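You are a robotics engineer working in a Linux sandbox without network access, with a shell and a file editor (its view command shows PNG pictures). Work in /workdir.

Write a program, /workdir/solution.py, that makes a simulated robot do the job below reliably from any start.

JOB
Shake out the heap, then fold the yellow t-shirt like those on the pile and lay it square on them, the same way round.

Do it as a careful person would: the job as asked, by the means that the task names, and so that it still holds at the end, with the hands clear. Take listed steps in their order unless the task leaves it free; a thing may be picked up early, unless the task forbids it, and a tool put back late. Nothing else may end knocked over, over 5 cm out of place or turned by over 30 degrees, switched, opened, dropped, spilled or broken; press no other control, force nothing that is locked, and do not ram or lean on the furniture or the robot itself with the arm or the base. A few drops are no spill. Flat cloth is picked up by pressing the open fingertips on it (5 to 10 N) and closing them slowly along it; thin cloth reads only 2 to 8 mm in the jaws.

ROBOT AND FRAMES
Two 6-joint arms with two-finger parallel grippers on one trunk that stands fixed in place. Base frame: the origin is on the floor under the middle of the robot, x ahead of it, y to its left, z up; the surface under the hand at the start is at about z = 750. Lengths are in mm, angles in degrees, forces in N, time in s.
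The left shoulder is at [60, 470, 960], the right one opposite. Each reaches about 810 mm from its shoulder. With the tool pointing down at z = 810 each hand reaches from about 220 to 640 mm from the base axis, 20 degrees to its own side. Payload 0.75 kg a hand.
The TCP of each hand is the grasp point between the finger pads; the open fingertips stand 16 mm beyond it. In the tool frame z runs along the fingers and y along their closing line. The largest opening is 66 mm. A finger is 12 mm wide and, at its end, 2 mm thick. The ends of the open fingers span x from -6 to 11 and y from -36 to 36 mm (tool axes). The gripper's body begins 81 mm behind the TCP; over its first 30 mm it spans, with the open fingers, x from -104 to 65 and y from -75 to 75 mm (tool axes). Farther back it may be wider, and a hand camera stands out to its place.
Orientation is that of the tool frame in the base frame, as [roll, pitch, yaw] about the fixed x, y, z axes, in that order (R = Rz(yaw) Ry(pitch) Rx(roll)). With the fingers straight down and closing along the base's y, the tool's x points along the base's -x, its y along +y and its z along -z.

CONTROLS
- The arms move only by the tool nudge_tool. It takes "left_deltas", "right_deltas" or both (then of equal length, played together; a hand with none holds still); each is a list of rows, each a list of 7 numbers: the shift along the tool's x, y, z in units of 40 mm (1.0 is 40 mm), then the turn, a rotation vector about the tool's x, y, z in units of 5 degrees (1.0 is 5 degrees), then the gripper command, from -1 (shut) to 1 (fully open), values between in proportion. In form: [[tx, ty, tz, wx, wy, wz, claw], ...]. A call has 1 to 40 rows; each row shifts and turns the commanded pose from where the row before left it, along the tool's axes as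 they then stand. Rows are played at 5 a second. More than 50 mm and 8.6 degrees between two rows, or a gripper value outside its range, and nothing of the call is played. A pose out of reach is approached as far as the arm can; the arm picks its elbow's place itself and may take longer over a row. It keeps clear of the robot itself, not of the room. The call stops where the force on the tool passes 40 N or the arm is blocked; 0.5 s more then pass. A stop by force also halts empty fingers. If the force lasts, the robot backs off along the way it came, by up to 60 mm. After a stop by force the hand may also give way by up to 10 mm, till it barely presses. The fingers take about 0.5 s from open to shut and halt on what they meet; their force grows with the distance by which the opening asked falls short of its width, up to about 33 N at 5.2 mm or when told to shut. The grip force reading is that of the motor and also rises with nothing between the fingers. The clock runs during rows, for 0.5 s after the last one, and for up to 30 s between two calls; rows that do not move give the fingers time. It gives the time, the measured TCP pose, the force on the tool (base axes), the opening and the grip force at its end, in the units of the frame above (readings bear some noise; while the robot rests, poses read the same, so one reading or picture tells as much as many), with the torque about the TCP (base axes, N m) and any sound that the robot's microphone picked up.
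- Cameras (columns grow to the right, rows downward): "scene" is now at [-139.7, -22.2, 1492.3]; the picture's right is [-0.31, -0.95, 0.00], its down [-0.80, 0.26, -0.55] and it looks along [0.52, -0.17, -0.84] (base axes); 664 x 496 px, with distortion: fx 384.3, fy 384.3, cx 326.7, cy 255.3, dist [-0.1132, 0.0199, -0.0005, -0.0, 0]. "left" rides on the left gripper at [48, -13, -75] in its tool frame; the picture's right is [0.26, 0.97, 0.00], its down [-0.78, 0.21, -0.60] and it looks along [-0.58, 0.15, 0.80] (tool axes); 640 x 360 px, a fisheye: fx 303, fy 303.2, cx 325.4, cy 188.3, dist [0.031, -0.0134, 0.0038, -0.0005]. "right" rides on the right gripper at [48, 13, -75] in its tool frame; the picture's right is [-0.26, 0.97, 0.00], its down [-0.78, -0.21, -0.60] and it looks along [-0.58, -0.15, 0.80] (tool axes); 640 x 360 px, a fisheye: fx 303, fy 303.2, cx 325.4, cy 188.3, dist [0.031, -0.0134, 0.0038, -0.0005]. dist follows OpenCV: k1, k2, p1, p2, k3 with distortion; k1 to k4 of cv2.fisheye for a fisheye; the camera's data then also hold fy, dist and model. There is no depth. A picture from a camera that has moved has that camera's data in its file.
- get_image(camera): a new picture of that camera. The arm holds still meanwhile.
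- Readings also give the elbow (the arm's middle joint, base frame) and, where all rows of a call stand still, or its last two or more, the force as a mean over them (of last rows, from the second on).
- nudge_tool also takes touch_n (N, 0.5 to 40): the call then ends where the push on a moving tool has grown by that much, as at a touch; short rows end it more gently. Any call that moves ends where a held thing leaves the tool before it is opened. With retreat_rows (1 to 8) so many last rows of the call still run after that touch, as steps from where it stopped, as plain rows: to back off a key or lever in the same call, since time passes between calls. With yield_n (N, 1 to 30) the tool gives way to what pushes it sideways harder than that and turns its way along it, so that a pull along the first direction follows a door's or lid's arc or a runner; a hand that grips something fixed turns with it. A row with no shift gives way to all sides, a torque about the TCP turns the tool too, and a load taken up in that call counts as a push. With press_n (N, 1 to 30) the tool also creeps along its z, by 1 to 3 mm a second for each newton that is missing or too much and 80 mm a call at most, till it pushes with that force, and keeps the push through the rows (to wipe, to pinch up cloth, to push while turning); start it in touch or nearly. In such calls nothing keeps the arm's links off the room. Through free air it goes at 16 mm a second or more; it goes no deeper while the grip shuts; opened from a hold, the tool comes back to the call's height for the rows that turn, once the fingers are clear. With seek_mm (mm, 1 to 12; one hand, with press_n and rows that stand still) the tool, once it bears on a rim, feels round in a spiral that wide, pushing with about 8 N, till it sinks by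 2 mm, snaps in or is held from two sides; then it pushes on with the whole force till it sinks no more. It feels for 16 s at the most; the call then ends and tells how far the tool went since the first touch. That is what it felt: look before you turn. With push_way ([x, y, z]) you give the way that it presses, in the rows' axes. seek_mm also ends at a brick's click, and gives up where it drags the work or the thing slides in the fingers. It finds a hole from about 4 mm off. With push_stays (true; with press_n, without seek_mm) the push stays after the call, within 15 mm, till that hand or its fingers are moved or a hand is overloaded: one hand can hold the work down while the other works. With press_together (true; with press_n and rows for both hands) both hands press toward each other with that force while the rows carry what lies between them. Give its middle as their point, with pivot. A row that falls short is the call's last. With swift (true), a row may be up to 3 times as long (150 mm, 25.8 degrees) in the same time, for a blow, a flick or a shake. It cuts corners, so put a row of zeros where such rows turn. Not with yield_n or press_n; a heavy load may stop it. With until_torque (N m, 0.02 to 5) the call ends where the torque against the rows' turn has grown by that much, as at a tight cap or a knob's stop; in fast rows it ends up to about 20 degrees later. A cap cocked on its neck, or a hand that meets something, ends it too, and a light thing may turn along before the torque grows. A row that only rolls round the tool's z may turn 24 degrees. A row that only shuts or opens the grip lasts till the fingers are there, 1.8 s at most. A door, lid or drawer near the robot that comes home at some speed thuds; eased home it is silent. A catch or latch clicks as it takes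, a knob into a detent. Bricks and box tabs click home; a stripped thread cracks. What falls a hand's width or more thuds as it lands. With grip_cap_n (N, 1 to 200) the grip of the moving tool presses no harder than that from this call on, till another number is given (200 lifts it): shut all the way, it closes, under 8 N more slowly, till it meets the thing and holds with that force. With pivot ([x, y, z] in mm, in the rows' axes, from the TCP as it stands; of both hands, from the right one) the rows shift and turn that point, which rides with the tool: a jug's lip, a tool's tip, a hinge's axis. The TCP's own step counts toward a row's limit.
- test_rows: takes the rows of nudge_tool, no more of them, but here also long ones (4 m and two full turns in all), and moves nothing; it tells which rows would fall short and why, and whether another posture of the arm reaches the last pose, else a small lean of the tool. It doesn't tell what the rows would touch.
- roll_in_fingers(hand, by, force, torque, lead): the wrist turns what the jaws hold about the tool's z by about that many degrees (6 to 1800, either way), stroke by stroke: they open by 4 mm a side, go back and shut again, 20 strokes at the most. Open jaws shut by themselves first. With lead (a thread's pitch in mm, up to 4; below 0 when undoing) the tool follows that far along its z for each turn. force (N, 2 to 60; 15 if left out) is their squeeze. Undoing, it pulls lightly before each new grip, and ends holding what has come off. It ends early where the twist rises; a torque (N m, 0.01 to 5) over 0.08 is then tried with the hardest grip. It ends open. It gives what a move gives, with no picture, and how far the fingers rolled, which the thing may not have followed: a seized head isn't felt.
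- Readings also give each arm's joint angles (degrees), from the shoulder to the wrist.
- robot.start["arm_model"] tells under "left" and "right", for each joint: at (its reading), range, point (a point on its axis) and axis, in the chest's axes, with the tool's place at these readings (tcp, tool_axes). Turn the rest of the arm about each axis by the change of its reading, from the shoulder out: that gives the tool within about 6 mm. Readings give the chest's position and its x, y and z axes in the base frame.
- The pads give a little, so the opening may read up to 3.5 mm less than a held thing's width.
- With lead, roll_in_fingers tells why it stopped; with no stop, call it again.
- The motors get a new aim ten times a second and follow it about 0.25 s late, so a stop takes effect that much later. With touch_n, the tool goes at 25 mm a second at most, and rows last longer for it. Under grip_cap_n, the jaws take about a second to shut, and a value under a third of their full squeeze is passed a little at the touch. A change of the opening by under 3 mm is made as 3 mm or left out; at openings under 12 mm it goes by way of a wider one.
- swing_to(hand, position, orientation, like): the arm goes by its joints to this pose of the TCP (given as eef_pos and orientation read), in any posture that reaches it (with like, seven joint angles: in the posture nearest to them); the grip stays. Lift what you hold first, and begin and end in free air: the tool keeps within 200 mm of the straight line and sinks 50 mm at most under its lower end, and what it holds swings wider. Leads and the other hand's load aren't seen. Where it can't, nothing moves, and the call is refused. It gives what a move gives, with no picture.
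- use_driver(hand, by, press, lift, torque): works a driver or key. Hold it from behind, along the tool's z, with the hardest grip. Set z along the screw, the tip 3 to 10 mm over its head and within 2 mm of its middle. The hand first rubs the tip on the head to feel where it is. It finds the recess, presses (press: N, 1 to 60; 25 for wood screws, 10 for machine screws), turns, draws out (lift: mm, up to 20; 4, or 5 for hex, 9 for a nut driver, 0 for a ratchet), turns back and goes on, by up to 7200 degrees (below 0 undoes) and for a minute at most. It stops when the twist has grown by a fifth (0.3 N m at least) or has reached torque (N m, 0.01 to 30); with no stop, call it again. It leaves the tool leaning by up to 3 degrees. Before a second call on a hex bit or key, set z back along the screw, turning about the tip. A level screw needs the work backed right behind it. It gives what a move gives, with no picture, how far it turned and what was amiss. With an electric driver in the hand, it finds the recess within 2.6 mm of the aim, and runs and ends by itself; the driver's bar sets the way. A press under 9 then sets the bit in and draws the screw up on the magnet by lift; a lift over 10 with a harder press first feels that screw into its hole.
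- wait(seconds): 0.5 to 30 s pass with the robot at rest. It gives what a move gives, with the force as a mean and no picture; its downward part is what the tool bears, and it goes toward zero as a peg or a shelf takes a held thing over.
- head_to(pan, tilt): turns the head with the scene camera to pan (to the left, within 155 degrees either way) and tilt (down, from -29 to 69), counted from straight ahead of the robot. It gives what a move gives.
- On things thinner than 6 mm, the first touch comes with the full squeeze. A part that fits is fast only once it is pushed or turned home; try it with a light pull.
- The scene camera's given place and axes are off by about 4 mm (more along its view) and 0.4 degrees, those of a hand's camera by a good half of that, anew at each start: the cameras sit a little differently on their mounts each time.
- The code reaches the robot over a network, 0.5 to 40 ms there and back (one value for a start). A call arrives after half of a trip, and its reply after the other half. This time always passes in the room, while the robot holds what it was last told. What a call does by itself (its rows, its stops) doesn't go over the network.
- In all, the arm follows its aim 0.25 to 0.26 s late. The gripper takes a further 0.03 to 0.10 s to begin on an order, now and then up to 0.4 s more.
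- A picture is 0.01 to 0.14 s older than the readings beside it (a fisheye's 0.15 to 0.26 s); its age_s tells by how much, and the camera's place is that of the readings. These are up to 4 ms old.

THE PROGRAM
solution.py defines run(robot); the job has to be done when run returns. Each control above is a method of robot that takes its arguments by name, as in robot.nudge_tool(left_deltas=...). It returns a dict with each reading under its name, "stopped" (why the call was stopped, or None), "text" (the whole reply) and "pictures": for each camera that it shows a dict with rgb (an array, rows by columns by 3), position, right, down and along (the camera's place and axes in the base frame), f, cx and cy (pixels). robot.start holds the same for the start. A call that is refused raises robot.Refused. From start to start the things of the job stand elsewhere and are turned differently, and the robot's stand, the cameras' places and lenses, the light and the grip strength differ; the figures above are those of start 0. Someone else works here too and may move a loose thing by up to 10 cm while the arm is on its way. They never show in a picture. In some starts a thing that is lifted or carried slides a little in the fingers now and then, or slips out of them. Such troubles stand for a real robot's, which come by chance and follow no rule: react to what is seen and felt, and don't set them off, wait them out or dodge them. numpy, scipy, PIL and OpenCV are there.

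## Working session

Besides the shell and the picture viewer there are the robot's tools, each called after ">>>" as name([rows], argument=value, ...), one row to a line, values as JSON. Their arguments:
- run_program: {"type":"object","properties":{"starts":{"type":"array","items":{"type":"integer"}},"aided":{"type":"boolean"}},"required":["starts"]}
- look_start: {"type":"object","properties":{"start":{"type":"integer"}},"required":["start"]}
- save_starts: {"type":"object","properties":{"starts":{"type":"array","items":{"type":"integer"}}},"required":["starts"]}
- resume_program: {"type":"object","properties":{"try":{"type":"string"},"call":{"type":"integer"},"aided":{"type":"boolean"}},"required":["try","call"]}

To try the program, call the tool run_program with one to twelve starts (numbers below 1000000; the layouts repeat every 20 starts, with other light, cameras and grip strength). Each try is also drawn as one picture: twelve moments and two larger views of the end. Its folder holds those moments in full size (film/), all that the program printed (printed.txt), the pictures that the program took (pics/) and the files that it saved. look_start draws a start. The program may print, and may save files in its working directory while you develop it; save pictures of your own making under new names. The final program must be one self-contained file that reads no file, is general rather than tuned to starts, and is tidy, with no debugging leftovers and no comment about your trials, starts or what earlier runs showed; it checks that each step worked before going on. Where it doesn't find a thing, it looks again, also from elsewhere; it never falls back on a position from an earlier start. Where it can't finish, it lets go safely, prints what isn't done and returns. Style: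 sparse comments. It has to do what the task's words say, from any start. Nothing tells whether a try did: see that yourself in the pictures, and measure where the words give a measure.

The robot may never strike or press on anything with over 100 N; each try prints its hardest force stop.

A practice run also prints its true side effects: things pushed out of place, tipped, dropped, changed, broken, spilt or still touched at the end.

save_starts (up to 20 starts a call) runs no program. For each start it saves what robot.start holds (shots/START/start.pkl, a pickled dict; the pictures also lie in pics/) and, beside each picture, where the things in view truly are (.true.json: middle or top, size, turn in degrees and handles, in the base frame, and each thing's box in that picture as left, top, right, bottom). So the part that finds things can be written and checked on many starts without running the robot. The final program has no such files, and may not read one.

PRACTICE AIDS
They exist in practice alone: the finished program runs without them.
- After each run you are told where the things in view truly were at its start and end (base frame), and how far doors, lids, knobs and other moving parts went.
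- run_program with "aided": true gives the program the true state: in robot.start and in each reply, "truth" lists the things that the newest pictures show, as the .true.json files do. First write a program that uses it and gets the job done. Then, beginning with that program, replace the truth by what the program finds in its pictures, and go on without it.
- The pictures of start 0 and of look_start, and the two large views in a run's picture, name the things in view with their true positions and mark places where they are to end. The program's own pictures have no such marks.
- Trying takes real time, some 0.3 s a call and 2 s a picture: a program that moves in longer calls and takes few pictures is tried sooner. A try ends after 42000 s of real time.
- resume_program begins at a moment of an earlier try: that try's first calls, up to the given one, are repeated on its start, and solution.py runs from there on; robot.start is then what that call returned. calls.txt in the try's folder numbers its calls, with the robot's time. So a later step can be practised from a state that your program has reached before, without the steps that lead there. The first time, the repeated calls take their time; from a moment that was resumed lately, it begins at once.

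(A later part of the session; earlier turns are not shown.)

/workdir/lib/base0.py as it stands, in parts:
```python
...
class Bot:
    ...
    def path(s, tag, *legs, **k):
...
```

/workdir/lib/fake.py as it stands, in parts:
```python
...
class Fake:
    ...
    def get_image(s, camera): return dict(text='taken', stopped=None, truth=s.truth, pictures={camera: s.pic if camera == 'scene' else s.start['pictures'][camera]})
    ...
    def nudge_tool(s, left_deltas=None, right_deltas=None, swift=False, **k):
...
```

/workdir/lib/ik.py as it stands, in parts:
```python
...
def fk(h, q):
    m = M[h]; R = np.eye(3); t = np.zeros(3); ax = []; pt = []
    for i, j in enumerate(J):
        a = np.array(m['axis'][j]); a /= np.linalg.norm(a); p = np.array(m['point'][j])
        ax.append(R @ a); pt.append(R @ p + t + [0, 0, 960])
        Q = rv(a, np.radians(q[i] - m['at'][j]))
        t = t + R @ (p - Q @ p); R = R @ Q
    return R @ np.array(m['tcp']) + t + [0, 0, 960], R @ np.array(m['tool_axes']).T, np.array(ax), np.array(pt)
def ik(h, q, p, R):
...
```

View /workdir/tmp/o.png

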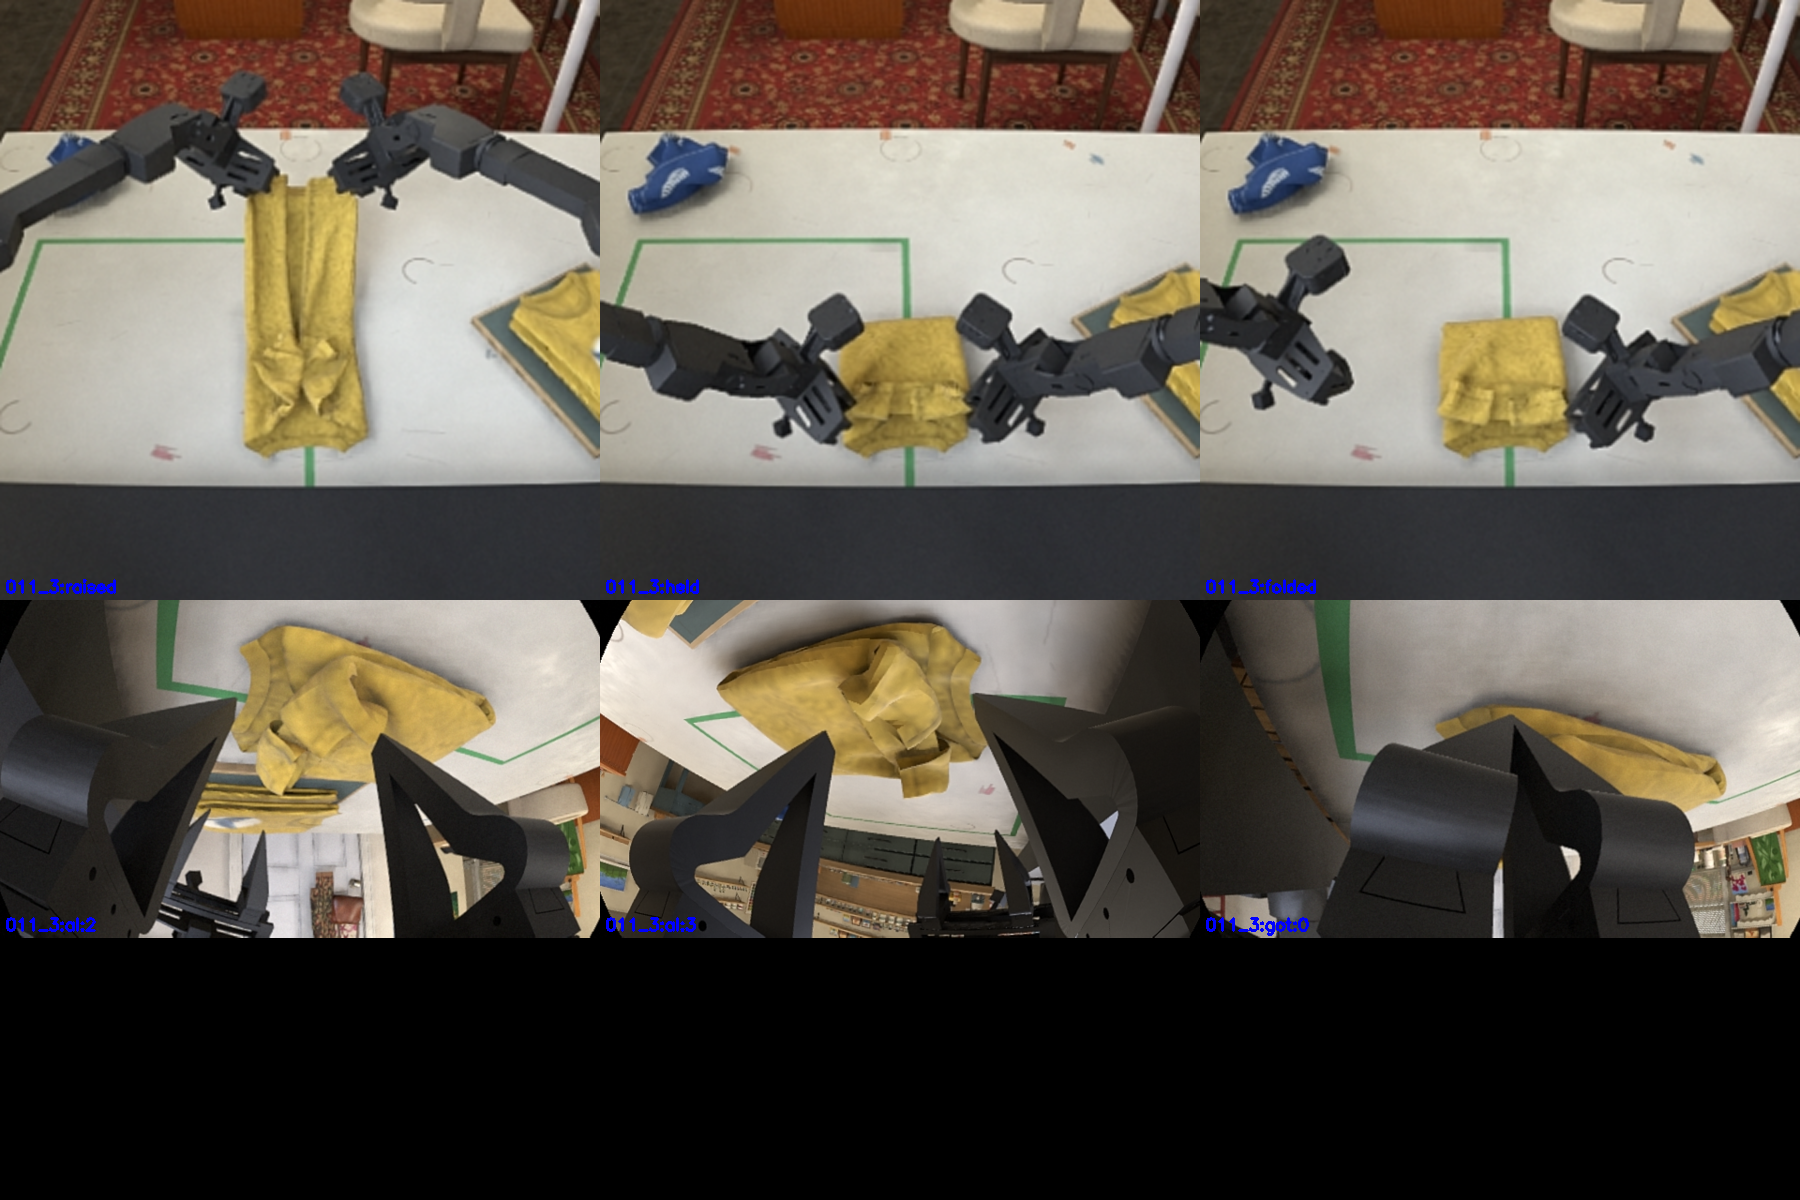

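```bash
cd /workdir; mkdir -p m; cat > m/a_base.py <<'E'
"""Shakes out a heaped t-shirt, folds it and lays it on the pile."""
import cv2
import numpy as np
from scipy import ndimage as ndi
from scipy.spatial.transform import Rotation as Rot

TABLE = 750
HANDS = ('left', 'right')
SIDE = {'left': 1, 'right': -1}
SHOULDER = {h: np.array([60., 470 * SIDE[h], 960]) for h in HANDS}
TIP, WRIST = 16, 216
HAND_BODY = np.array([[x, y, -97] for x in (-30, 30) for y in (-75, 75)] + [[65, 25, -97], [65, -25, -97]])


class Trouble(Exception):
    pass


# ---------------------------------------------------------------- geometry

def dirv(a):
    return np.array([np.cos(np.radians(a)), np.sin(np.radians(a))])


def axes(a):
    return dirv(a), dirv(a + 90)


def heading(v):
    return np.degrees(np.arctan2(v[1], v[0]))


def wrap(a, period=360):
    return (a + period / 2) % period - period / 2


def v3(xy, z=0):
    return np.array([xy[0], xy[1], z], float)


def rot(axis, deg):
    return Rot.from_rotvec(np.asarray(axis, float) * np.radians(deg)).as_matrix()


def tool(a, pitch, side=0):
    """Fingers leaning toward heading a and closing across it, then tipped sideways."""
    return rot(v3(dirv(a)), side) @ rot([0, 0, 1], a) @ rot([0, -1, 0], pitch) @ np.diag([-1., 1, -1])


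def radial(h, p):
    return heading(np.asarray(p)[:2] - SHOULDER[h][:2])


def reachable(h, p, R):
    """Whether fingertip poses are clear of the joints' limits, the straight wrist and the robot's platform."""
    z = R[..., 2]
    w = p - WRIST * z - SHOULDER[h]
    d = np.linalg.norm(w, axis=-1)
    turn, rise = np.arctan2(w[..., 1], w[..., 0]), np.arcsin(w[..., 2] / d)
    bend = np.arccos(np.minimum(d / 606, 1))
    fore = np.stack([np.cos(rise - bend) * np.cos(turn), np.cos(rise - bend) * np.sin(turn), np.sin(rise - bend)], -1)
    across = np.stack([-np.sin(turn), np.cos(turn), 0 * turn], -1)
    hinge = np.cross(fore, z)
    pitch = np.degrees(np.arccos((fore * z).sum(-1).clip(-1, 1)))
    twist = np.degrees(np.arctan2((z * across).sum(-1), (hinge * across).sum(-1)))
    roll = np.degrees(np.arctan2((hinge * R[..., 0]).sum(-1), (hinge * R[..., 1]).sum(-1)))
    body = np.asarray(p)[..., None, :] + HAND_BODY @ np.swapaxes(R, -1, -2)
    clear = ((body[..., 0] > 178) | (body[..., 2] > 850)).all(-1) & ((w[..., 0] > 160) | (w[..., 2] > -70))
    return ((d < 596) & (d > 170) & (np.degrees(rise + bend) > 11) & (pitch > 12) & (pitch < 120)
            & (abs(twist) < 130) & (abs(roll) < 168) & clear)


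LEANS = np.array([np.eye(3)] + [rot(v3(dirv(a)), t) for t in range(2, 72, 2) for a in range(0, 360, 10)])


def fit(h, p, R, opening=None):
    """The reachable pose at p whose orientation is nearest to R."""
    p = np.array(p, float)
    ok = reachable(h, p, LEANS @ R)
    if not ok.any():
        raise Trouble('a place is out of reach')
    return p, LEANS[ok.argmax()] @ R, opening


def outward(h, p, pitch=0, opening=None):
    """A pose at p that leans away from the shoulder, by pitch if the arm can."""
    options = np.array([tool(radial(h, p), t) for t in sorted(range(75), key=lambda t: abs(t - pitch))])
    return fit(h, p, options[reachable(h, np.array(p, float), options).argmax()], opening)


# ---------------------------------------------------------------- arms

class Arms:
    """Moves the fingertips through poses (place, orientation, opening) in the base frame."""

    def __init__(self, robot):
        self.robot, self.state = robot, robot.start
        self.aim = {h: self.pose(h) for h in HANDS}
        self.opening = {h: self.width(h) for h in HANDS}
        self.adrift = set()

    def pose(self, h):
        R = Rot.from_euler('xyz', self.state[h + '_orientation'], degrees=True).as_matrix()
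        return self.state[h + '_eef_pos'] + TIP * R[:, 2], R

    def lag(self, h):
        return self.pose(h)[0] - self.aim[h][0]

    def width(self, h):
        return self.state[h + '_gripper_width']

    def picture(self, camera='scene'):
        return self.robot.get_image(camera=camera)['pictures'][camera]

    def rows(self, h, goal, count):
        (p0, R), (p1, R1, opening) = self.aim[h], goal
        opening = self.opening[h] if opening is None else opening
        turn = Rot.from_matrix(R.T @ R1).as_rotvec() / count
        rows = []
        for w in np.linspace(self.opening[h], opening, count + 1)[1:]:
            after = R @ Rot.from_rotvec(turn).as_matrix()
            shift = R.T @ ((p1 - p0) / count - TIP * (after[:, 2] - R[:, 2]))
            rows.append([*(shift / 40).tolist(), *(np.degrees(turn) / 5).tolist(), float(np.clip(w / 33 - 1, -1, 1))])
            R = after
        self.aim[h], self.opening[h] = (p1, R1), opening
        return rows

    def move(self, *legs, swift=False):
        """A leg gives each hand a pose or a function for one, and may give its least 'rows' or its longest 'step'."""
        used = [h for h in HANDS if any(h in leg for leg in legs)]
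        rows, scale = {h: [] for h in used}, 3 if swift else 1
        for leg in legs:
            goals = {h: leg.get(h, (*self.aim[h], None)) for h in used}
            goals = {h: g(self, h) if callable(g) else g for h, g in goals.items()}
            count = leg.get('rows', 1)
            for h, (p, R, _) in goals.items():
                p0, R0 = self.aim[h]
                way = np.linalg.norm(p - p0 - TIP * (R[:, 2] - R0[:, 2]))
                turn = np.degrees(Rot.from_matrix(R0.T @ R).magnitude())
                count = max(count, way / leg.get('step', 46 * scale), turn / (8.3 * scale))
            for h in used:
                rows[h] += self.rows(h, goals[h], int(np.ceil(count - 1e-6)))
        for i in range(0, len(rows[used[0]]), 40):
            self.state = self.robot.nudge_tool(swift=swift, **{h + '_deltas': rows[h][i:i + 40] for h in used})
            if self.state['stopped'] or 'out of reach' in self.state['text']:
                self.aim.update({h: self.pose(h) for h in used})
                self.adrift.update(used)
                raise Trouble(self.state['stopped'] or 'a move fell short')

    def park(self):
        rest = {h: (np.array([290., SIDE[h] * 500, 1030]), tool(-SIDE[h] * 10, 0), 46) for h in HANDS}
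        for h in sorted(self.adrift):
            p, R, _ = rest[h]
            self.state = self.robot.swing_to(
                hand=h, position=(p - TIP * R[:, 2]).tolist(), like=[0, 0, 0, 95, 0, 85, 0],
                orientation=Rot.from_matrix(R).as_euler('xyz', degrees=True).tolist())
            self.aim[h] = p, R
            self.adrift.remove(h)
        self.move(rest, swift=True)


def by(shift=(0, 0, 0), opening=None, back=0):
    def goal(arms, h):
        p, R = arms.aim[h]
        return fit(h, p + shift - back * R[:, 2], R, opening)
    return goal


def each(goal, hands=HANDS, **options):
    return dict({h: goal for h in hands}, **options)

E
cat > m/dbg.py <<'E'

# ---------------------------------------------------------------- development only
import time, sys
LOG = open('log.txt', 'w')
def print(*a):
    LOG.write(' '.join(str(np.round(x, 1)) if isinstance(x, (float, np.floating, np.ndarray)) else str(x) for x in a) + '\n'); LOG.flush()
KNOWN = ('clock', 'left_', 'right_', 'chest', 'head pan', 'left joints allow', 'right joints allow')
class Spy:
    def __init__(s, robot):
        s.r = robot; s.start = robot.start; s.Refused = robot.Refused; s.n = 0; s.truth = robot.start.get('truth'); s.arms = None
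    def __getattr__(s, name):
        def call(**k):
            f = sys._getframe(1); tags = []
            while f and f.f_code.co_name != 'run':
                if f.f_code.co_name not in ('move', 'picture', '<dictcomp>', '<listcomp>', 'call'): tags.append(f.f_code.co_name)
                if isinstance(f.f_locals.get('self'), Arms): s.arms = f.f_locals['self']
                f = f.f_back
            t = time.time(); r = getattr(s.r, name)(**k); s.n += name != 'get_image' or 1
            if r.get('truth') and (name != 'get_image' or k['camera'] == 'scene') and any(t['name'] == 't-shirt' for t in r['truth']): s.truth = r['truth']
            print(f'#{s.n}', name, '<'.join(tags[:3]) + ('.' + k['camera'][0] if name == 'get_image' else ''), 'dt %.0f' % (time.time() - t), time.strftime('%H:%M'), 'clock', r.get('clock'), 'stop', r.get('stopped'))
            for l in r['text'].split('\n'):
                if not l.startswith(KNOWN) and l != 'taken': print('    TEXT', l)
            for h in HANDS:
                if h + '_deltas' not in k and k.get('hand') != h or 'left_eef_pos' not in r: continue
                R = Rot.from_euler('xyz', r[h + '_orientation'], degrees=True).as_matrix(); p = r[h + '_eef_pos'] + TIP * R[:, 2]
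                print('   ', h[0], p.round().astype(int).tolist(), 'lag', (p - s.arms.aim[h][0]).round().astype(int).tolist(), 'F', np.round(r[h + '_contact_force']).astype(int).tolist(), 'w', r[h + '_gripper_width'], 'q', np.round(r[h + '_joint angles'][4:]).astype(int).tolist())
            if name == 'get_image' and k['camera'] == 'scene':
                for t in r.get('truth', []) or []:
                    if t.get('name') == 't-shirt': print('    T', np.array(t['own_corners'], int).tolist(), t['neck'], t['lies_open'], t['top_z'])
            return r
        return call
    def thing(s, name):
        return max((t for t in s.truth if t['name'] == name), key=lambda t: t['centre'][2])
    def true(s, name):
        t = s.thing(name)
        return np.array([*t['centre'][:2], wrap(t['yaw'] + 90)])
E
python3 - <<'E'
import sys; sys.path.insert(0,'/workdir/lib')
exec(open('/workdir/m/a_base.py').read())
import ik
rng=np.random.default_rng(0)
# compare analytic angles with FK
for h in HANDS:
  for _ in range(4):
    q=np.array([rng.uniform(-60,60),rng.uniform(0,50),rng.uniform(40,110),rng.uniform(-100,100),rng.uniform(20,100),rng.uniform(-150,150)])
    p,R,_,_=ik.fk(h,q); p=p+16*R[:,2]
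    z=R[:,2]; w=p-216*z-SHOULDER[h]; d=np.linalg.norm(w); turn,rise=np.arctan2(w[1],w[0]),np.arcsin(w[2]/d); bend=np.arccos(d/606)
    fore=np.array([np.cos(rise-bend)*np.cos(turn),np.cos(rise-bend)*np.sin(turn),np.sin(rise-bend)]); across=np.array([-np.sin(turn),np.cos(turn),0]); hinge=np.cross(fore,z)
    print(h,q.round(),np.degrees([np.arctan2(z@across,hinge@across),np.arccos(fore@z),np.arctan2(hinge@R[:,0],hinge@R[:,1])]).round(),reachable(h,p,R))
  R=tool(-SIDE[h]*10,0); print(ik.ik(h,[0,0,95,0,85,0],np.array([290.,SIDE[h]*500,1046]),R)[:2])
E
```

```text
left [ 16.  13.  43. -97.  85. 124.] [  97.   85. -124.] True
left [  13.   36.   78.   87.   85. -149.] [-87.  85. 149.] True
left [ 43.   2.  91. -65.  89.  12.] [ 65.  89. -12.] True
left [-24.  21.  42. -75.  74.  44.] [ 75.  74. -44.] True
(array([-7.37760618e+00, -2.40482771e+01,  1.16436578e+02, -2.11577317e-02,
        8.76465916e+01, -1.74159991e+01]), np.float64(0.2719589912026513))
right [ 14.  19. 110.  96.  75.  45.] [96. 75. 46.] True
right [ 23.  19.  49.  44.  62. -57.] [ 44.  62. -57.] True
right [ -2.  44. 105. -28.  66. -53.] [-28.  66. -54.] True
right [11. 17. 67. 78. 38. 37.] [78. 38. 37.] True
(array([-7.39101386e+00, -2.40748987e+01,  1.16460926e+02, -1.98856515e-02,
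        8.76533211e+01, -1.74296734e+01]), np.float64(0.2775852113882966))
```

```bash
cd /workdir; cat > m/b_vis.py <<'E'

# ---------------------------------------------------------------- seeing

RES = 2.0
XS, YS = np.arange(1000, 150, -RES), np.arange(800, -800, -RES)


def project(pic, points):
    d = np.asarray(points, float) - pic['position']
    x, y, z = d @ pic['right'], d @ pic['down'], d @ pic['along']
    k = np.asarray(pic['dist'], float)
    if pic.get('model') == 'fisheye':
        r = np.hypot(x, y) + 1e-9
        t = np.arctan2(r, z)
        s = t * (1 + k[0] * t**2 + k[1] * t**4 + k[2] * t**6 + k[3] * t**8) / r
        u, v = x * s, y * s
    else:
        x, y = x / np.maximum(z, 1e-3), y / np.maximum(z, 1e-3)
        r2 = x * x + y * y
        s = 1 + k[0] * r2 + k[1] * r2**2 + k[4] * r2**3
        u = x * s + 2 * k[2] * x * y + k[3] * (r2 + 2 * x * x)
        v = y * s + k[2] * (r2 + 2 * y * y) + 2 * k[3] * x * y
    return np.stack([pic['f'] * u + pic['cx'], pic.get('fy', pic['f']) * v + pic['cy']], -1)


def sample(pic, xy, z):
    uv = project(pic, np.dstack([xy, np.broadcast_to(z, xy.shape[:2])])).astype(np.float32)
    return cv2.remap(np.ascontiguousarray(pic['rgb']), uv[..., 0], uv[..., 1], cv2.INTER_LINEAR).astype(np.float32)


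def to_xy(px):
    px = np.asarray(px, float)
    return np.stack([XS[0] - RES * px[..., 1], YS[0] - RES * px[..., 0]], -1)


def to_px(xy):
    xy = np.asarray(xy, float)
    return np.stack([(YS[0] - xy[..., 1]) / RES, (XS[0] - xy[..., 0]) / RES], -1)


GRID = np.dstack(np.meshgrid(XS, YS, indexing='ij'))


def top_view(pic, z):
    """The picture laid out on the level z, in units of the table's colour."""
    im = sample(pic, GRID, z)
    (c0, r0), (c1, r1) = to_px([[750, 350], [250, -350]]).astype(int)
    table = im[r0:r1:3, c0:c1:3].reshape(-1, 3)
    return im / np.median(table[table[:, 2] >= np.percentile(table[:, 2], 60)], 0)


def yellow(im):
    r, g, b = im[..., 0] + 1e-3, im[..., 1], im[..., 2]
    m = (b < 0.68 * r) & (g > 0.70 * r) & (r > 0.2)
    return cv2.morphologyEx(m.astype(np.uint8), cv2.MORPH_OPEN, np.ones((3, 3), np.uint8))


def corners(pose, hu, hv):
    e, n = axes(pose[2])
    return np.array([pose[:2] + su * hu * e + sv * hv * n for su, sv in ((1, 1), (-1, 1), (-1, -1), (1, -1))])


def shirt_mask(pic, pile, z):
    m = yellow(top_view(pic, z))
    cam = np.asarray(pic['position'])
    hidden = [cam[:2] + (corners(pile, hu, hv) - cam[:2]) * (cam[2] - z) / (cam[2] - top)
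              for top, hu, hv in ((750, 134, 124), (810, 124, 104))]
    cv2.fillConvexPoly(m, cv2.convexHull(to_px(np.vstack(hidden)).astype(np.int32)), 0)
    count, labels, stats, middles = cv2.connectedComponentsWithStats(m)
    near = [i for i in range(1, count) if abs(to_xy(middles[i])[1]) < 500 and to_xy(middles[i])[0] < 850]
    return ndi.binary_fill_holes(labels == max(near, key=lambda i: stats[i, 4])).astype(np.uint8)


def outline(mask):
    c = max(cv2.findContours(mask, cv2.RETR_EXTERNAL, cv2.CHAIN_APPROX_NONE)[0], key=len)[:, 0]
    return to_xy(ndi.gaussian_filter1d(c.astype(float), 1.5, axis=0, mode='wrap'))


def hand_offset(pic, mask, at, z):
    """How far a hand truly is from where it is read, from its camera's view of the cloth's edge."""
    r, k = 45, 18
    c = np.round(to_px(at)).astype(int)
    g = np.mgrid[-r:r + 1, -r:r + 1]
    im = sample(pic, to_xy(np.stack([c[0] + g[1], c[1] + g[0]], -1)), z) + 1e-3
    hue = im[..., 2] / im[..., 0]
    lit = im[..., 0] > 0.5 * np.percentile(im[..., 0], 90)
    seen = ndi.binary_erosion(lit & (hue < 0.6)).astype(float) - ndi.binary_erosion(lit & (hue > 0.68))
    seen = (seen * np.exp(-(g ** 2).sum(0) / (2 * 24 ** 2))).astype(np.float32)
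    known = cv2.getRectSubPix(mask.astype(np.float32) * 2 - 1, (2 * (r + k) + 1,) * 2, tuple(map(float, c)))
    score = cv2.matchTemplate(cv2.GaussianBlur(known, (0, 0), 2), seen, cv2.TM_CCORR) / (np.abs(seen).sum() + 1e-6)
    best = np.unravel_index(np.argmax(score - 1.2e-4 * (np.mgrid[-k:k + 1, -k:k + 1] ** 2).sum(0)), score.shape)
    return -RES * (np.array(best) - k), score[best]


def strip_frame(C, a=0, depth=(30, 380)):
    """The middle of the hem and the heading from the collar to the hem, from the two side edges."""
    for _ in range(3):
        e, n = axes(a)
        u, v = C @ e, C @ n
        hem = np.percentile(u, 95)
        band = (u < hem - depth[0]) & (u > max(hem - depth[1], u.min() + 50))
        mid = (v[band].max() + v[band].min()) / 2
        sides = [np.polyfit(u[on] - hem, v[on], 1) for on in (band & (v > mid), band & (v < mid))]
        origin = hem * e + (sides[0][1] + sides[1][1]) / 2 * n
        a += np.degrees(np.arctan((sides[0][0] + sides[1][0]) / 2))
    return origin, a


def packet_frame(C, a):
    a += wrap(cv2.minAreaRect(C.astype(np.float32))[2] - a, 90)
    e, n = axes(a)
    return np.percentile(C @ e, [8, 92]).mean() * e + np.percentile(C @ n, [10, 90]).mean() * n, a


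def local(C, origin, a):
    e, n = axes(a)
    return (C - origin) @ e, (C - origin) @ n


def half_width(u, v, at):
    return np.percentile(v[(abs(u - at) < 10) & (v > 0)], 80)

E
cat > m/c_push.py <<'E'

# ---------------------------------------------------------------- sliding the board

BOARD = np.array([130., 120.])
RIM = np.array([(x, y) for x in (-1, -.5, 0, .5, 1) for y in (-1, -.5, 0, .5, 1) if max(abs(x), abs(y)) == 1]) * BOARD
WAYS = [(h, pitch) for h in ('right', 'left') for pitch in (14, 25, 38, 48)]


def turned(v, a):
    c, s = np.cos(np.radians(a)), np.sin(np.radians(a))
    return np.stack([c * v[..., 0] - s * v[..., 1], s * v[..., 0] + c * v[..., 1]], -1)


def compose(p, d):
    return np.concatenate([p[..., :2] + turned(d[..., :2], p[..., 2]), p[..., 2:] + d[..., 2:]], -1)


def stroke_table():
    """Contact points with their edge's normal, and the board's motion every 12 mm, in the board's frame."""
    contacts, motions = [], []
    for edge in range(4):
        for along in np.linspace(-80, 80, 9):
            for slant in (-20, -10, 0, 10, 20):
                c = -BOARD[edge % 2] * dirv(90 * edge) + along * dirv(90 * edge + 90)
                v = dirv(90 * edge + slant)
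                a = np.degrees((c[0] * v[1] - c[1] * v[0]) / 20000) * 12 * np.arange(24)
                xy = np.vstack([[0, 0], np.cumsum(turned(12 * v, (a[1:] + a[:-1]) / 2), 0)])
                contacts.append([*c, 90 * edge])
                motions.append(np.column_stack([xy, a]))
    return np.array(contacts), np.array(motions)


CONTACTS, MOTIONS = stroke_table()


def clearance(mask):
    d = ndi.distance_transform_edt(mask == 0) * RES if mask.any() else np.full(mask.shape, 999.)

    def at(xy):
        c = np.round(to_px(xy)).astype(int)
        return d[c[..., 1].clip(0, d.shape[0] - 1), c[..., 0].clip(0, d.shape[1] - 1)]
    return at


def can_push(h, K, pitch):
    w = K[..., :2] - turned(np.array([WRIST * np.sin(np.radians(pitch)), 0]), K[..., 2]) - SHOULDER[h][:2]
    z = TABLE + WRIST * np.cos(np.radians(pitch)) - SHOULDER[h][2]
    d = np.sqrt((w ** 2).sum(-1) + z * z)
    return (d < 575) & (d > 225) & (w[..., 0] > 100) & (np.arcsin(z / d) + np.arccos(np.minimum(d / 606, 1)) > .24)


def strokes_from(pose, free, pick=slice(None)):
    Q = compose(pose, MOTIONS[pick])
    K = compose(Q, CONTACTS[pick][:, None])
    rim = Q[..., None, :2] + turned(RIM, Q[..., None, 2])
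    gap, near = free(rim).min(-1), rim[..., 0].min(-1)
    ok = (gap >= np.minimum(gap[:, :1], 16)) & (near >= np.minimum(near[:, :1], 190)) & (K[..., 0] > 265)
    ok &= free(compose(K[:, :1, None], np.array([[-25., y, 0] for y in (-35, 0, 35)]))[..., :2]).min(-1) > 18
    way = np.full(ok.shape, -1)
    for i, (h, pitch) in reversed(list(enumerate(WAYS))):
        way[np.logical_and.accumulate(ok & can_push(h, K, pitch), 1)] = i
    return Q, K, way


def miss(Q, goal):
    return np.hypot(np.linalg.norm(Q[..., :2] - goal[:2], axis=-1), 2 * (Q[..., 2] - goal[2]))


def plan_stroke(pose, goal, free):
    """The best next stroke, looking two strokes ahead."""
    Q, K, way = strokes_from(pose, free)
    cost = np.where(way >= 0, miss(Q, goal), 1e9)
    cost[:, 0] = 1e9
    if cost.min() > 14:
        for i in range(0, len(Q), 2):
            for j in range(3, Q.shape[1], 3):
                if cost[i, j] < miss(pose, goal) + 30 and i // 5 % 2 == 0:
                    Q2, _, way2 = strokes_from(Q[i, j], free, slice(0, None, 4))
                    after = np.where(way2 >= 0, miss(Q2, goal), 1e9).min()
                    cost[i, j] = min(cost[i, j], after + 10 + .05 * miss(Q[i, j], goal))
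    i, j = np.unravel_index(np.argmin(cost), cost.shape)
    return (K[i, :j + 1], *WAYS[way[i, j]]) if cost[i, j] < miss(pose, goal) - 3 else None


def stroke(arms, K, h, pitch):
    flip = rot([0, 0, 1], 180 * (abs(wrap(K[0, 2] - radial(h, K[0]))) > 95))

    def at(k, back, z):
        return {h: fit(h, v3(k[:2] - back * dirv(k[2]), z), tool(k[2], pitch) @ flip, 66), 'step': 46 if z > 770 else 25}
    arms.move(at(K[0], 40, 930), at(K[0], 32, 780), at(K[0], 32, 745))
    arms.move(*[at(k, 6, 746) for k in [*K[:-1:2], K[-1]]], {})
    arms.move(at(K[-1], 30, 755), at(K[-1], 45, 930))


def dock(mask):
    """Where the board is clear of the cloth and best within the left hand's reach."""
    free = clearance(mask)
    Q = np.stack(np.meshgrid(np.arange(340, 480, 5.), np.arange(-330, -100, 5.), [12., 18, 24]), -1).reshape(-1, 3)
    rim = Q[:, None, :2] + turned(RIM, Q[:, None, 2])
    ok = (free(rim).min(1) > 28) & (rim[..., 0].min(1) > 205)
    far = np.linalg.norm(compose(Q, np.array([90., 70, 0]))[:, :2] - SHOULDER['left'][:2], axis=1)
    return Q[np.argmin(far + 1e3 * ~ok)]

E
cat > m/x6.py <<'E'

class Job:
    def __init__(self, robot):
        self.arms = Arms(robot); self.robot = robot

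    def look(self, z=755):
        self.pic = self.arms.picture()
        self.pile = self.robot.true('folded t-shirt'); self.board = self.robot.true('shirt board')
        self.mask = shirt_mask(self.pic, self.pile, z)
        return outline(self.mask)

    def slide_board(self, goal, tol=16, cloth=True):
        for _ in range(5):
            if cloth: self.look(762)
            else: self.arms.picture(); self.board = self.robot.true('shirt board'); self.mask *= 0
            print('board', self.board, 'goal', goal)
            plan = miss(self.board, goal) > tol and plan_stroke(self.board, goal, clearance(self.mask))
            if not plan:
                break
            stroke(self.arms, *plan)
            self.arms.park()

    def pinch(self, targets, opening, level=756, press=742):
        """targets: hand -> (place, orientation). Lines each hand up by its camera, presses and closes."""
        arms = self.arms
        def over(up):
            return {h: fit(h, v3(p, level + up) - 50 * R[:, 2], R, opening) for h, (p, R) in targets.items()}
        arms.move(over(80), over(4))
        down = {}
        for h, (p, R) in targets.items():
            off, score = hand_offset(arms.picture(h), self.mask, p, level)
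            print('   align', h, off, round(float(score), 2))
            down[h] = fit(h, v3(p - off - 0.5 * arms.lag(h)[:2], press), R)
        arms.move({h: fit(h, v3(p, level + 16), R) for h, (p, R, _) in down.items()}, dict(down, step=20))
        arms.move(each(by((0, 0, 4), 0), targets, rows=3), {})
        return {h: p[:2] for h, (p, _, _) in down.items()}

    def fold_half(self, want=216):
        arms = self.arms
        C = self.look(757)
        o, a = strip_frame(C); e, n = axes(a); u, v = local(C, o, a)
        G = {h: o - 12 * e + SIDE[h] * (half_width(u, SIDE[h] * v, -25) - 16) * n for h in HANDS}
        G = self.pinch({h: (G[h], outward(h, v3(G[h], 742), 30)[1]) for h in HANDS}, 42)
        first = {h: arms.aim[h][1] for h in HANDS}
        def at(du, z):
            f = min(-du / 260, 1)
            return dict({h: fit(h, v3(G[h] + du * e - SIDE[h] * 4 * n, z), blend(first[h], tool(a - SIDE[h] * 90, 30), f)) for h in HANDS}, step=36)
        arms.move(at(0, 800), at(0, 905))
        u, v = local(self.look(757), o, a)
        top = u[abs(v) < 62].min()
        du = top + 78
        print('strip', o, a, 'top', top, 'du', du)
        arms.move(at(du * .35, 905), at(du * .75, 860), at(du * .96, 815), at(du, 785))
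        for _ in range(2):
            u, v = local(self.look(765), o, a)
            length = np.median(u[(abs(v) < 55) & (u > top + 150)]) - top
            print('length', length)
            if length < want + 3: break
            du += 2 * np.clip(want - length, -20, 0)
            arms.move(at(du, 790), at(du, 785))
        arms.move(each(by(opening=24)), each(by(v3(-32 * e, -4)), step=16), each(by((0, 0, 70), back=20)))
        arms.park()

    def turn_over(self, w=56, inset=20):
        arms = self.arms
        C = self.look(762); pc, pa = self.pile[:2], self.pile[2]
        c, a = packet_frame(C, 0); e, n = axes(a); u, v = local(C, c, a)
        end = np.median(u[(u > 60) & (abs(v) < 60)])
        hw = {h: half_width(u, SIDE[h] * v, end - 165) for h in HANDS}
        top = {h: u[abs(SIDE[h] * v - hw[h] + inset) < 6].min() for h in HANDS}
        print('packet', c, a, 'end', end, 'hw', list(hw.values()), 'top', list(top.values()))
        G = {h: c + (top[h] + w / 2 - 9) * e + SIDE[h] * (hw[h] - inset) * n for h in HANDS}
        G = self.pinch({h: (G[h], tool(a - SIDE[h] * 90, 28, -SIDE[h] * 8)) for h in HANDS}, w, 762, 746)
        arms.picture('left'); arms.picture('right')
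        if min(arms.width(h) for h in HANDS) < 1: raise Trouble('empty')
        mid = (G['left'] + G['right']) / 2; half = (G['left'] - G['right']) @ n / 2
        L = end - np.mean(list(top.values())) - 38
        def at(m, yaw, z, k=0):
            return dict({h: fit(h, v3(m + SIDE[h] * half * dirv(yaw + 90), z), tool(yaw - SIDE[h] * 90, 28 if h == 'left' else 28 - 18 * k)) for h in HANDS}, step=36)
        arms.move(at(mid + 5 * e, a, 790), at(mid + .25 * L * e, a, 755 + .65 * L), at(mid + .7 * L * e, a, 765 + L), at(mid + .7 * L * e, a, 860 + L))
        arms.picture(); arms.picture('left')
        pe = dirv(pa); foot = pc - 118 * pe
        arc = lambda t, z0=815: (foot + L * np.sin(np.radians(t)) * pe, pa, z0 + L * np.cos(np.radians(t)), 1)
        arms.move(at(foot - 10 * pe, pa, 860 + L, 1), {}, {}, at(foot - 10 * pe, pa, 806 + L, 1))
        arms.picture()
        arms.move(*[at(*arc(t)) for t in (25, 50, 70, 87)])
        arms.picture(); arms.picture('left'); arms.picture('right')
        arms.move(each(by(opening=30)), each(by(v3(25 * pe, 4)), step=14), each(by((0, 0, 60), back=30)))
        arms.park()
        arms.picture()

def blend(R0, R1, f):
    return Rot.from_rotvec(Rot.from_matrix(R1 @ R0.T).as_rotvec() * f).as_matrix() @ R0

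def run(robot):
    job = Job(Spy(robot)); job.arms.adrift.update(HANDS); job.arms.park()
    job.look(); home = job.board
    job.fold_half()
    job.look(762)
    job.slide_board(dock(job.mask))
    job.turn_over()
    job.slide_board(home, cloth=False)
    job.arms.picture()
E
cat > m/fake.py <<'E'
import pickle, json, sys, numpy as np
sys.path.insert(0,'/workdir/lib')
import ik, fake as f0
from scipy.spatial.transform import Rotation as Rot
class Fake(f0.Fake):
    def swing_to(s, hand, position, orientation, like=None):
        s.p[hand]=np.array(position); s.R[hand]=Rot.from_euler('xyz',orientation,degrees=True).as_matrix()
        s.q[hand]=ik.ik(hand,np.array(like)[ik.J],s.p[hand],s.R[hand])[0]; s.t+=2
        return s.reply()
    def nudge_tool(s, **k):
        r=f0.Fake.nudge_tool(s, **k)
        for h in s.q:
            if s.q[h][4]<8 or abs(s.q[h][3])>140: s.w(h+' wrist',1,np.round(s.q[h]).tolist())
        if s.warn:
            f=sys._getframe(1); t=[]
            while f: t.append(f'{f.f_code.co_name}:{f.f_lineno}'); f=f.f_back
            print(t[2:4],s.warn); s.warn={}
        return r
E
cat > m/dry6.py <<'E'
import sys,os,importlib.util; sys.path[:0]=['/workdir']
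os.chdir('/workdir/tmp')
sp=importlib.util.spec_from_file_location('fk','/workdir/m/fake.py'); fk=importlib.util.module_from_spec(sp); sp.loader.exec_module(fk)
import solution as so, numpy as np, cv2
def place(q,o,a): return np.array(o)+q[:,:1]*so.dirv(a)+q[:,1:]*so.dirv(a+90)
STRIP=np.array([(0,78),(-412,88),(-428,50),(-415,0),(-428,-50),(-412,-88),(0,-78)],float)
PACK=np.array([(-172,85),(-372,88),(-388,50),(-375,0),(-388,-50),(-372,-88),(-172,-85)],float)
O=(float(sys.argv[1]),float(sys.argv[2])); A=float(sys.argv[3])
for s in map(int,sys.argv[4:]):
    f=fk.Fake(s); seq=[STRIP,STRIP,STRIP+[40,0]]
    def sm(pic,pile,z):
        m=np.zeros((len(so.XS),len(so.YS)),np.uint8); cv2.fillPoly(m,[so.to_px(place(seq.pop(0) if seq else PACK,O,A)).astype(np.int32)],1); return m
    so.shirt_mask=sm; so.hand_offset=lambda *a:(np.zeros(2),1)
    def stroke(arms,K,h,p,o=so.__dict__.setdefault('o_stroke',so.stroke)):
        o(arms,K,h,p); b=arms.robot.true('shirt board'); d=K[-1,2]-K[0,2]; c=K[-1,:2]+so.turned(b[:2]-K[0,:2],d)
        print('  stroke',h,p,np.round(b),'->',np.round(c),round(b[2]+d))
        for t in f.truth[1:]: t['centre'][:2]=c; t['yaw']=b[2]+d-90
    so.stroke=stroke
    so.run(f); print(s,'time',round(f.t))
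E
cat m/a_base.py m/b_vis.py m/c_push.py m/dbg.py m/x6.py > solution.py; python3 m/dry6.py 650 -10 0 3 2>&1 | cut -c1-300; tail -30 tmp/log.txt
```

```text
['pinch:466', 'fold_half:475'] {'hands': (-30, 0)}
['pinch:467', 'fold_half:475'] {'hands': (-30, 0)}
['fold_half:480', 'run:530'] {'hands': (-23, 1)}
['fold_half:485', 'run:530'] {'hands': (-39, 0)}
  stroke right 14 [ 419. -434.   29.] -> [ 364. -276.] 10
  stroke right 14 [ 364. -276.   10.] -> [ 419. -434.] 29
3 time 56
    r [428, -334, 824] lag [0, 0, 0] F [0, 0, 0] w 3 q [13, 51, -93]
#38 get_image turn_over.s dt 0 06:06 clock None stop None
    T [[392, -28, 762], [416, -27, 751], [502, -63, 751], [343, 70, 766]] [448.0, 31.0, 752.0] 0.2 850.0
#39 get_image turn_over.l dt 0 06:06 clock None stop None
#40 get_image turn_over.r dt 0 06:06 clock None stop None
#41 nudge_tool turn_over dt 0 06:06 clock 43.3 stop None
    l [424, -172, 905] lag [0, 0, 0] F [0, 0, 0] w 30.0 q [39, 30, -51]
    r [454, -335, 918] lag [0, 0, 0] F [0, 0, 0] w 30.0 q [11, 69, -90]
#42 nudge_tool park<turn_over dt 0 06:06 clock 44.8 stop None
    l [290, 500, 1030] lag [0, 0, 0] F [0, 0, 0] w 46.0 q [0, 88, -17]
    r [290, -500, 1030] lag [0, 0, 0] F [0, 0, 0] w 46.0 q [0, 88, -17]
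#43 get_image turn_over.s dt 0 06:06 clock None stop None
    T [[392, -28, 762], [416, -27, 751], [502, -63, 751], [343, 70, 766]] [448.0, 31.0, 752.0] 0.2 850.0
#44 get_image slide_board.s dt 0 06:06 clock None stop None
    T [[392, -28, 762], [416, -27, 751], [502, -63, 751], [343, 70, 766]] [448.0, 31.0, 752.0] 0.2 850.0
board [ 363.5 -276.3    9.7] goal [ 419. -434.   29.]
#45 nudge_tool stroke<stroke<slide_board dt 0 06:06 clock 48.7 stop None
    r [298, -133, 745] lag [0, 0, 0] F [0, 0, 0] w 66.0 q [-11, 58, -34]
#46 nudge_tool stroke<stroke<slide_board dt 0 06:06 clock 52.6 stop None
    r [323, -343, 746] lag [0, 0, 0] F [0, 0, 0] w 66.0 q [-27, 32, -59]
#47 nudge_tool stroke<stroke<slide_board dt 0 06:06 clock 54.3 stop None
    r [304, -309, 930] lag [0, 0, 0] F [0, 0, 0] w 66.0 q [-15, 70, -70]
#48 nudge_tool park<slide_board dt 0 06:06 clock 55.8 stop None
    l [290, 500, 1030] lag [0, 0, 0] F [0, 0, 0] w 46.0 q [0, 88, -17]
    r [290, -500, 1030] lag [0, 0, 0] F [0, 0, 0] w 46.0 q [0, 88, -17]
#49 get_image slide_board.s dt 0 06:06 clock None stop None
    T [[392, -28, 762], [416, -27, 751], [502, -63, 751], [343, 70, 766]] [448.0, 31.0, 752.0] 0.2 850.0
board [ 419. -434.   29.] goal [ 419. -434.   29.]
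#50 get_image .s dt 0 06:06 clock None stop None
    T [[392, -28, 762], [416, -27, 751], [502, -63, 751], [343, 70, 766]] [448.0, 31.0, 752.0] 0.2 850.0
```

>>> resume_program(try="008_start3", call=39, aided=true)

```text
start 3: the program crashed; ended at 135 s after 47 calls; force stops 1, the hardest at 48 N; side effects: pile board was pushed out of place; bird shirt is still touched; picture: runs/012_start3/film.png
truly, at the start (base frame, mm): t-shirt middle [410.0, -9.0, 780.0], its own corners (two of the hem, then the upper outer ends) [[392.0, -28.0, 762.0], [416.0, -27.0, 751.0], [502.0, -63.0, 751.0], [343.0, 70.0, 766.0]], the middle of its top edge [448.0, 31.0, 752.0], 21% lying open; folded t-shirt middle [420.0, -435.0, 793.0], turned -60.0 degrees; folded t-shirt middle [420.0, -437.0, 772.0], turned -62.0 degrees; shirt board middle [419.0, -434.0, 756.0], turned -61.0 degrees
truly, at the end (base frame, mm): t-shirt middle [367.0, -20.0, 764.0], its own corners (two of the hem, then the upper outer ends) [[265.0, -9.0, 757.0], [265.0, -38.0, 754.0], [376.0, -89.0, 763.0], [370.0, 50.0, 768.0]], the middle of its top edge [260.0, -21.0, 752.0], 24% lying open; folded t-shirt middle [374.0, -275.0, 772.0], turned -83.0 degrees; shirt board middle [370.0, -281.0, 756.0], turned -83.0 degrees; folded t-shirt middle [371.0, -282.0, 793.0], turned -82.0 degrees
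Traceback (most recent call last):
  File "solution.py", line 533, in run
    job.turn_over()
    ~~~~~~~~~~~~~^^
  File "solution.py", line 505, in turn_over
    G = self.pinch({h: (G[h], tool(a - SIDE[h] * 90, 28, -SIDE[h] * 8)) for h in HANDS}, w, 762, 746)
  File "solution.py", line 466, in pinch
    arms.move({h: fit(h, v3(p, level + 16), R) for h, (p, R, _) in down.items()}, dict(down, step=20))
    ~~~~~~~~~^^^^^^^^^^^^^^^^^^^^^^^^^^^^^^^^^^^^^^^^^^^^^^^^^^^^^^^^^^^^^^^^^^^^^^^^^^^^^^^^^^^^^^^^^
  File "solution.py", line 148, in move
    raise Trouble(self.state['stopped'] or 'a move fell short')
<run_path>.Trouble: stopped in row 3 (left hand): the force on the tool passed its limit at 48 N (the readings are from after the stop); the commanded pose is now the measured one
```

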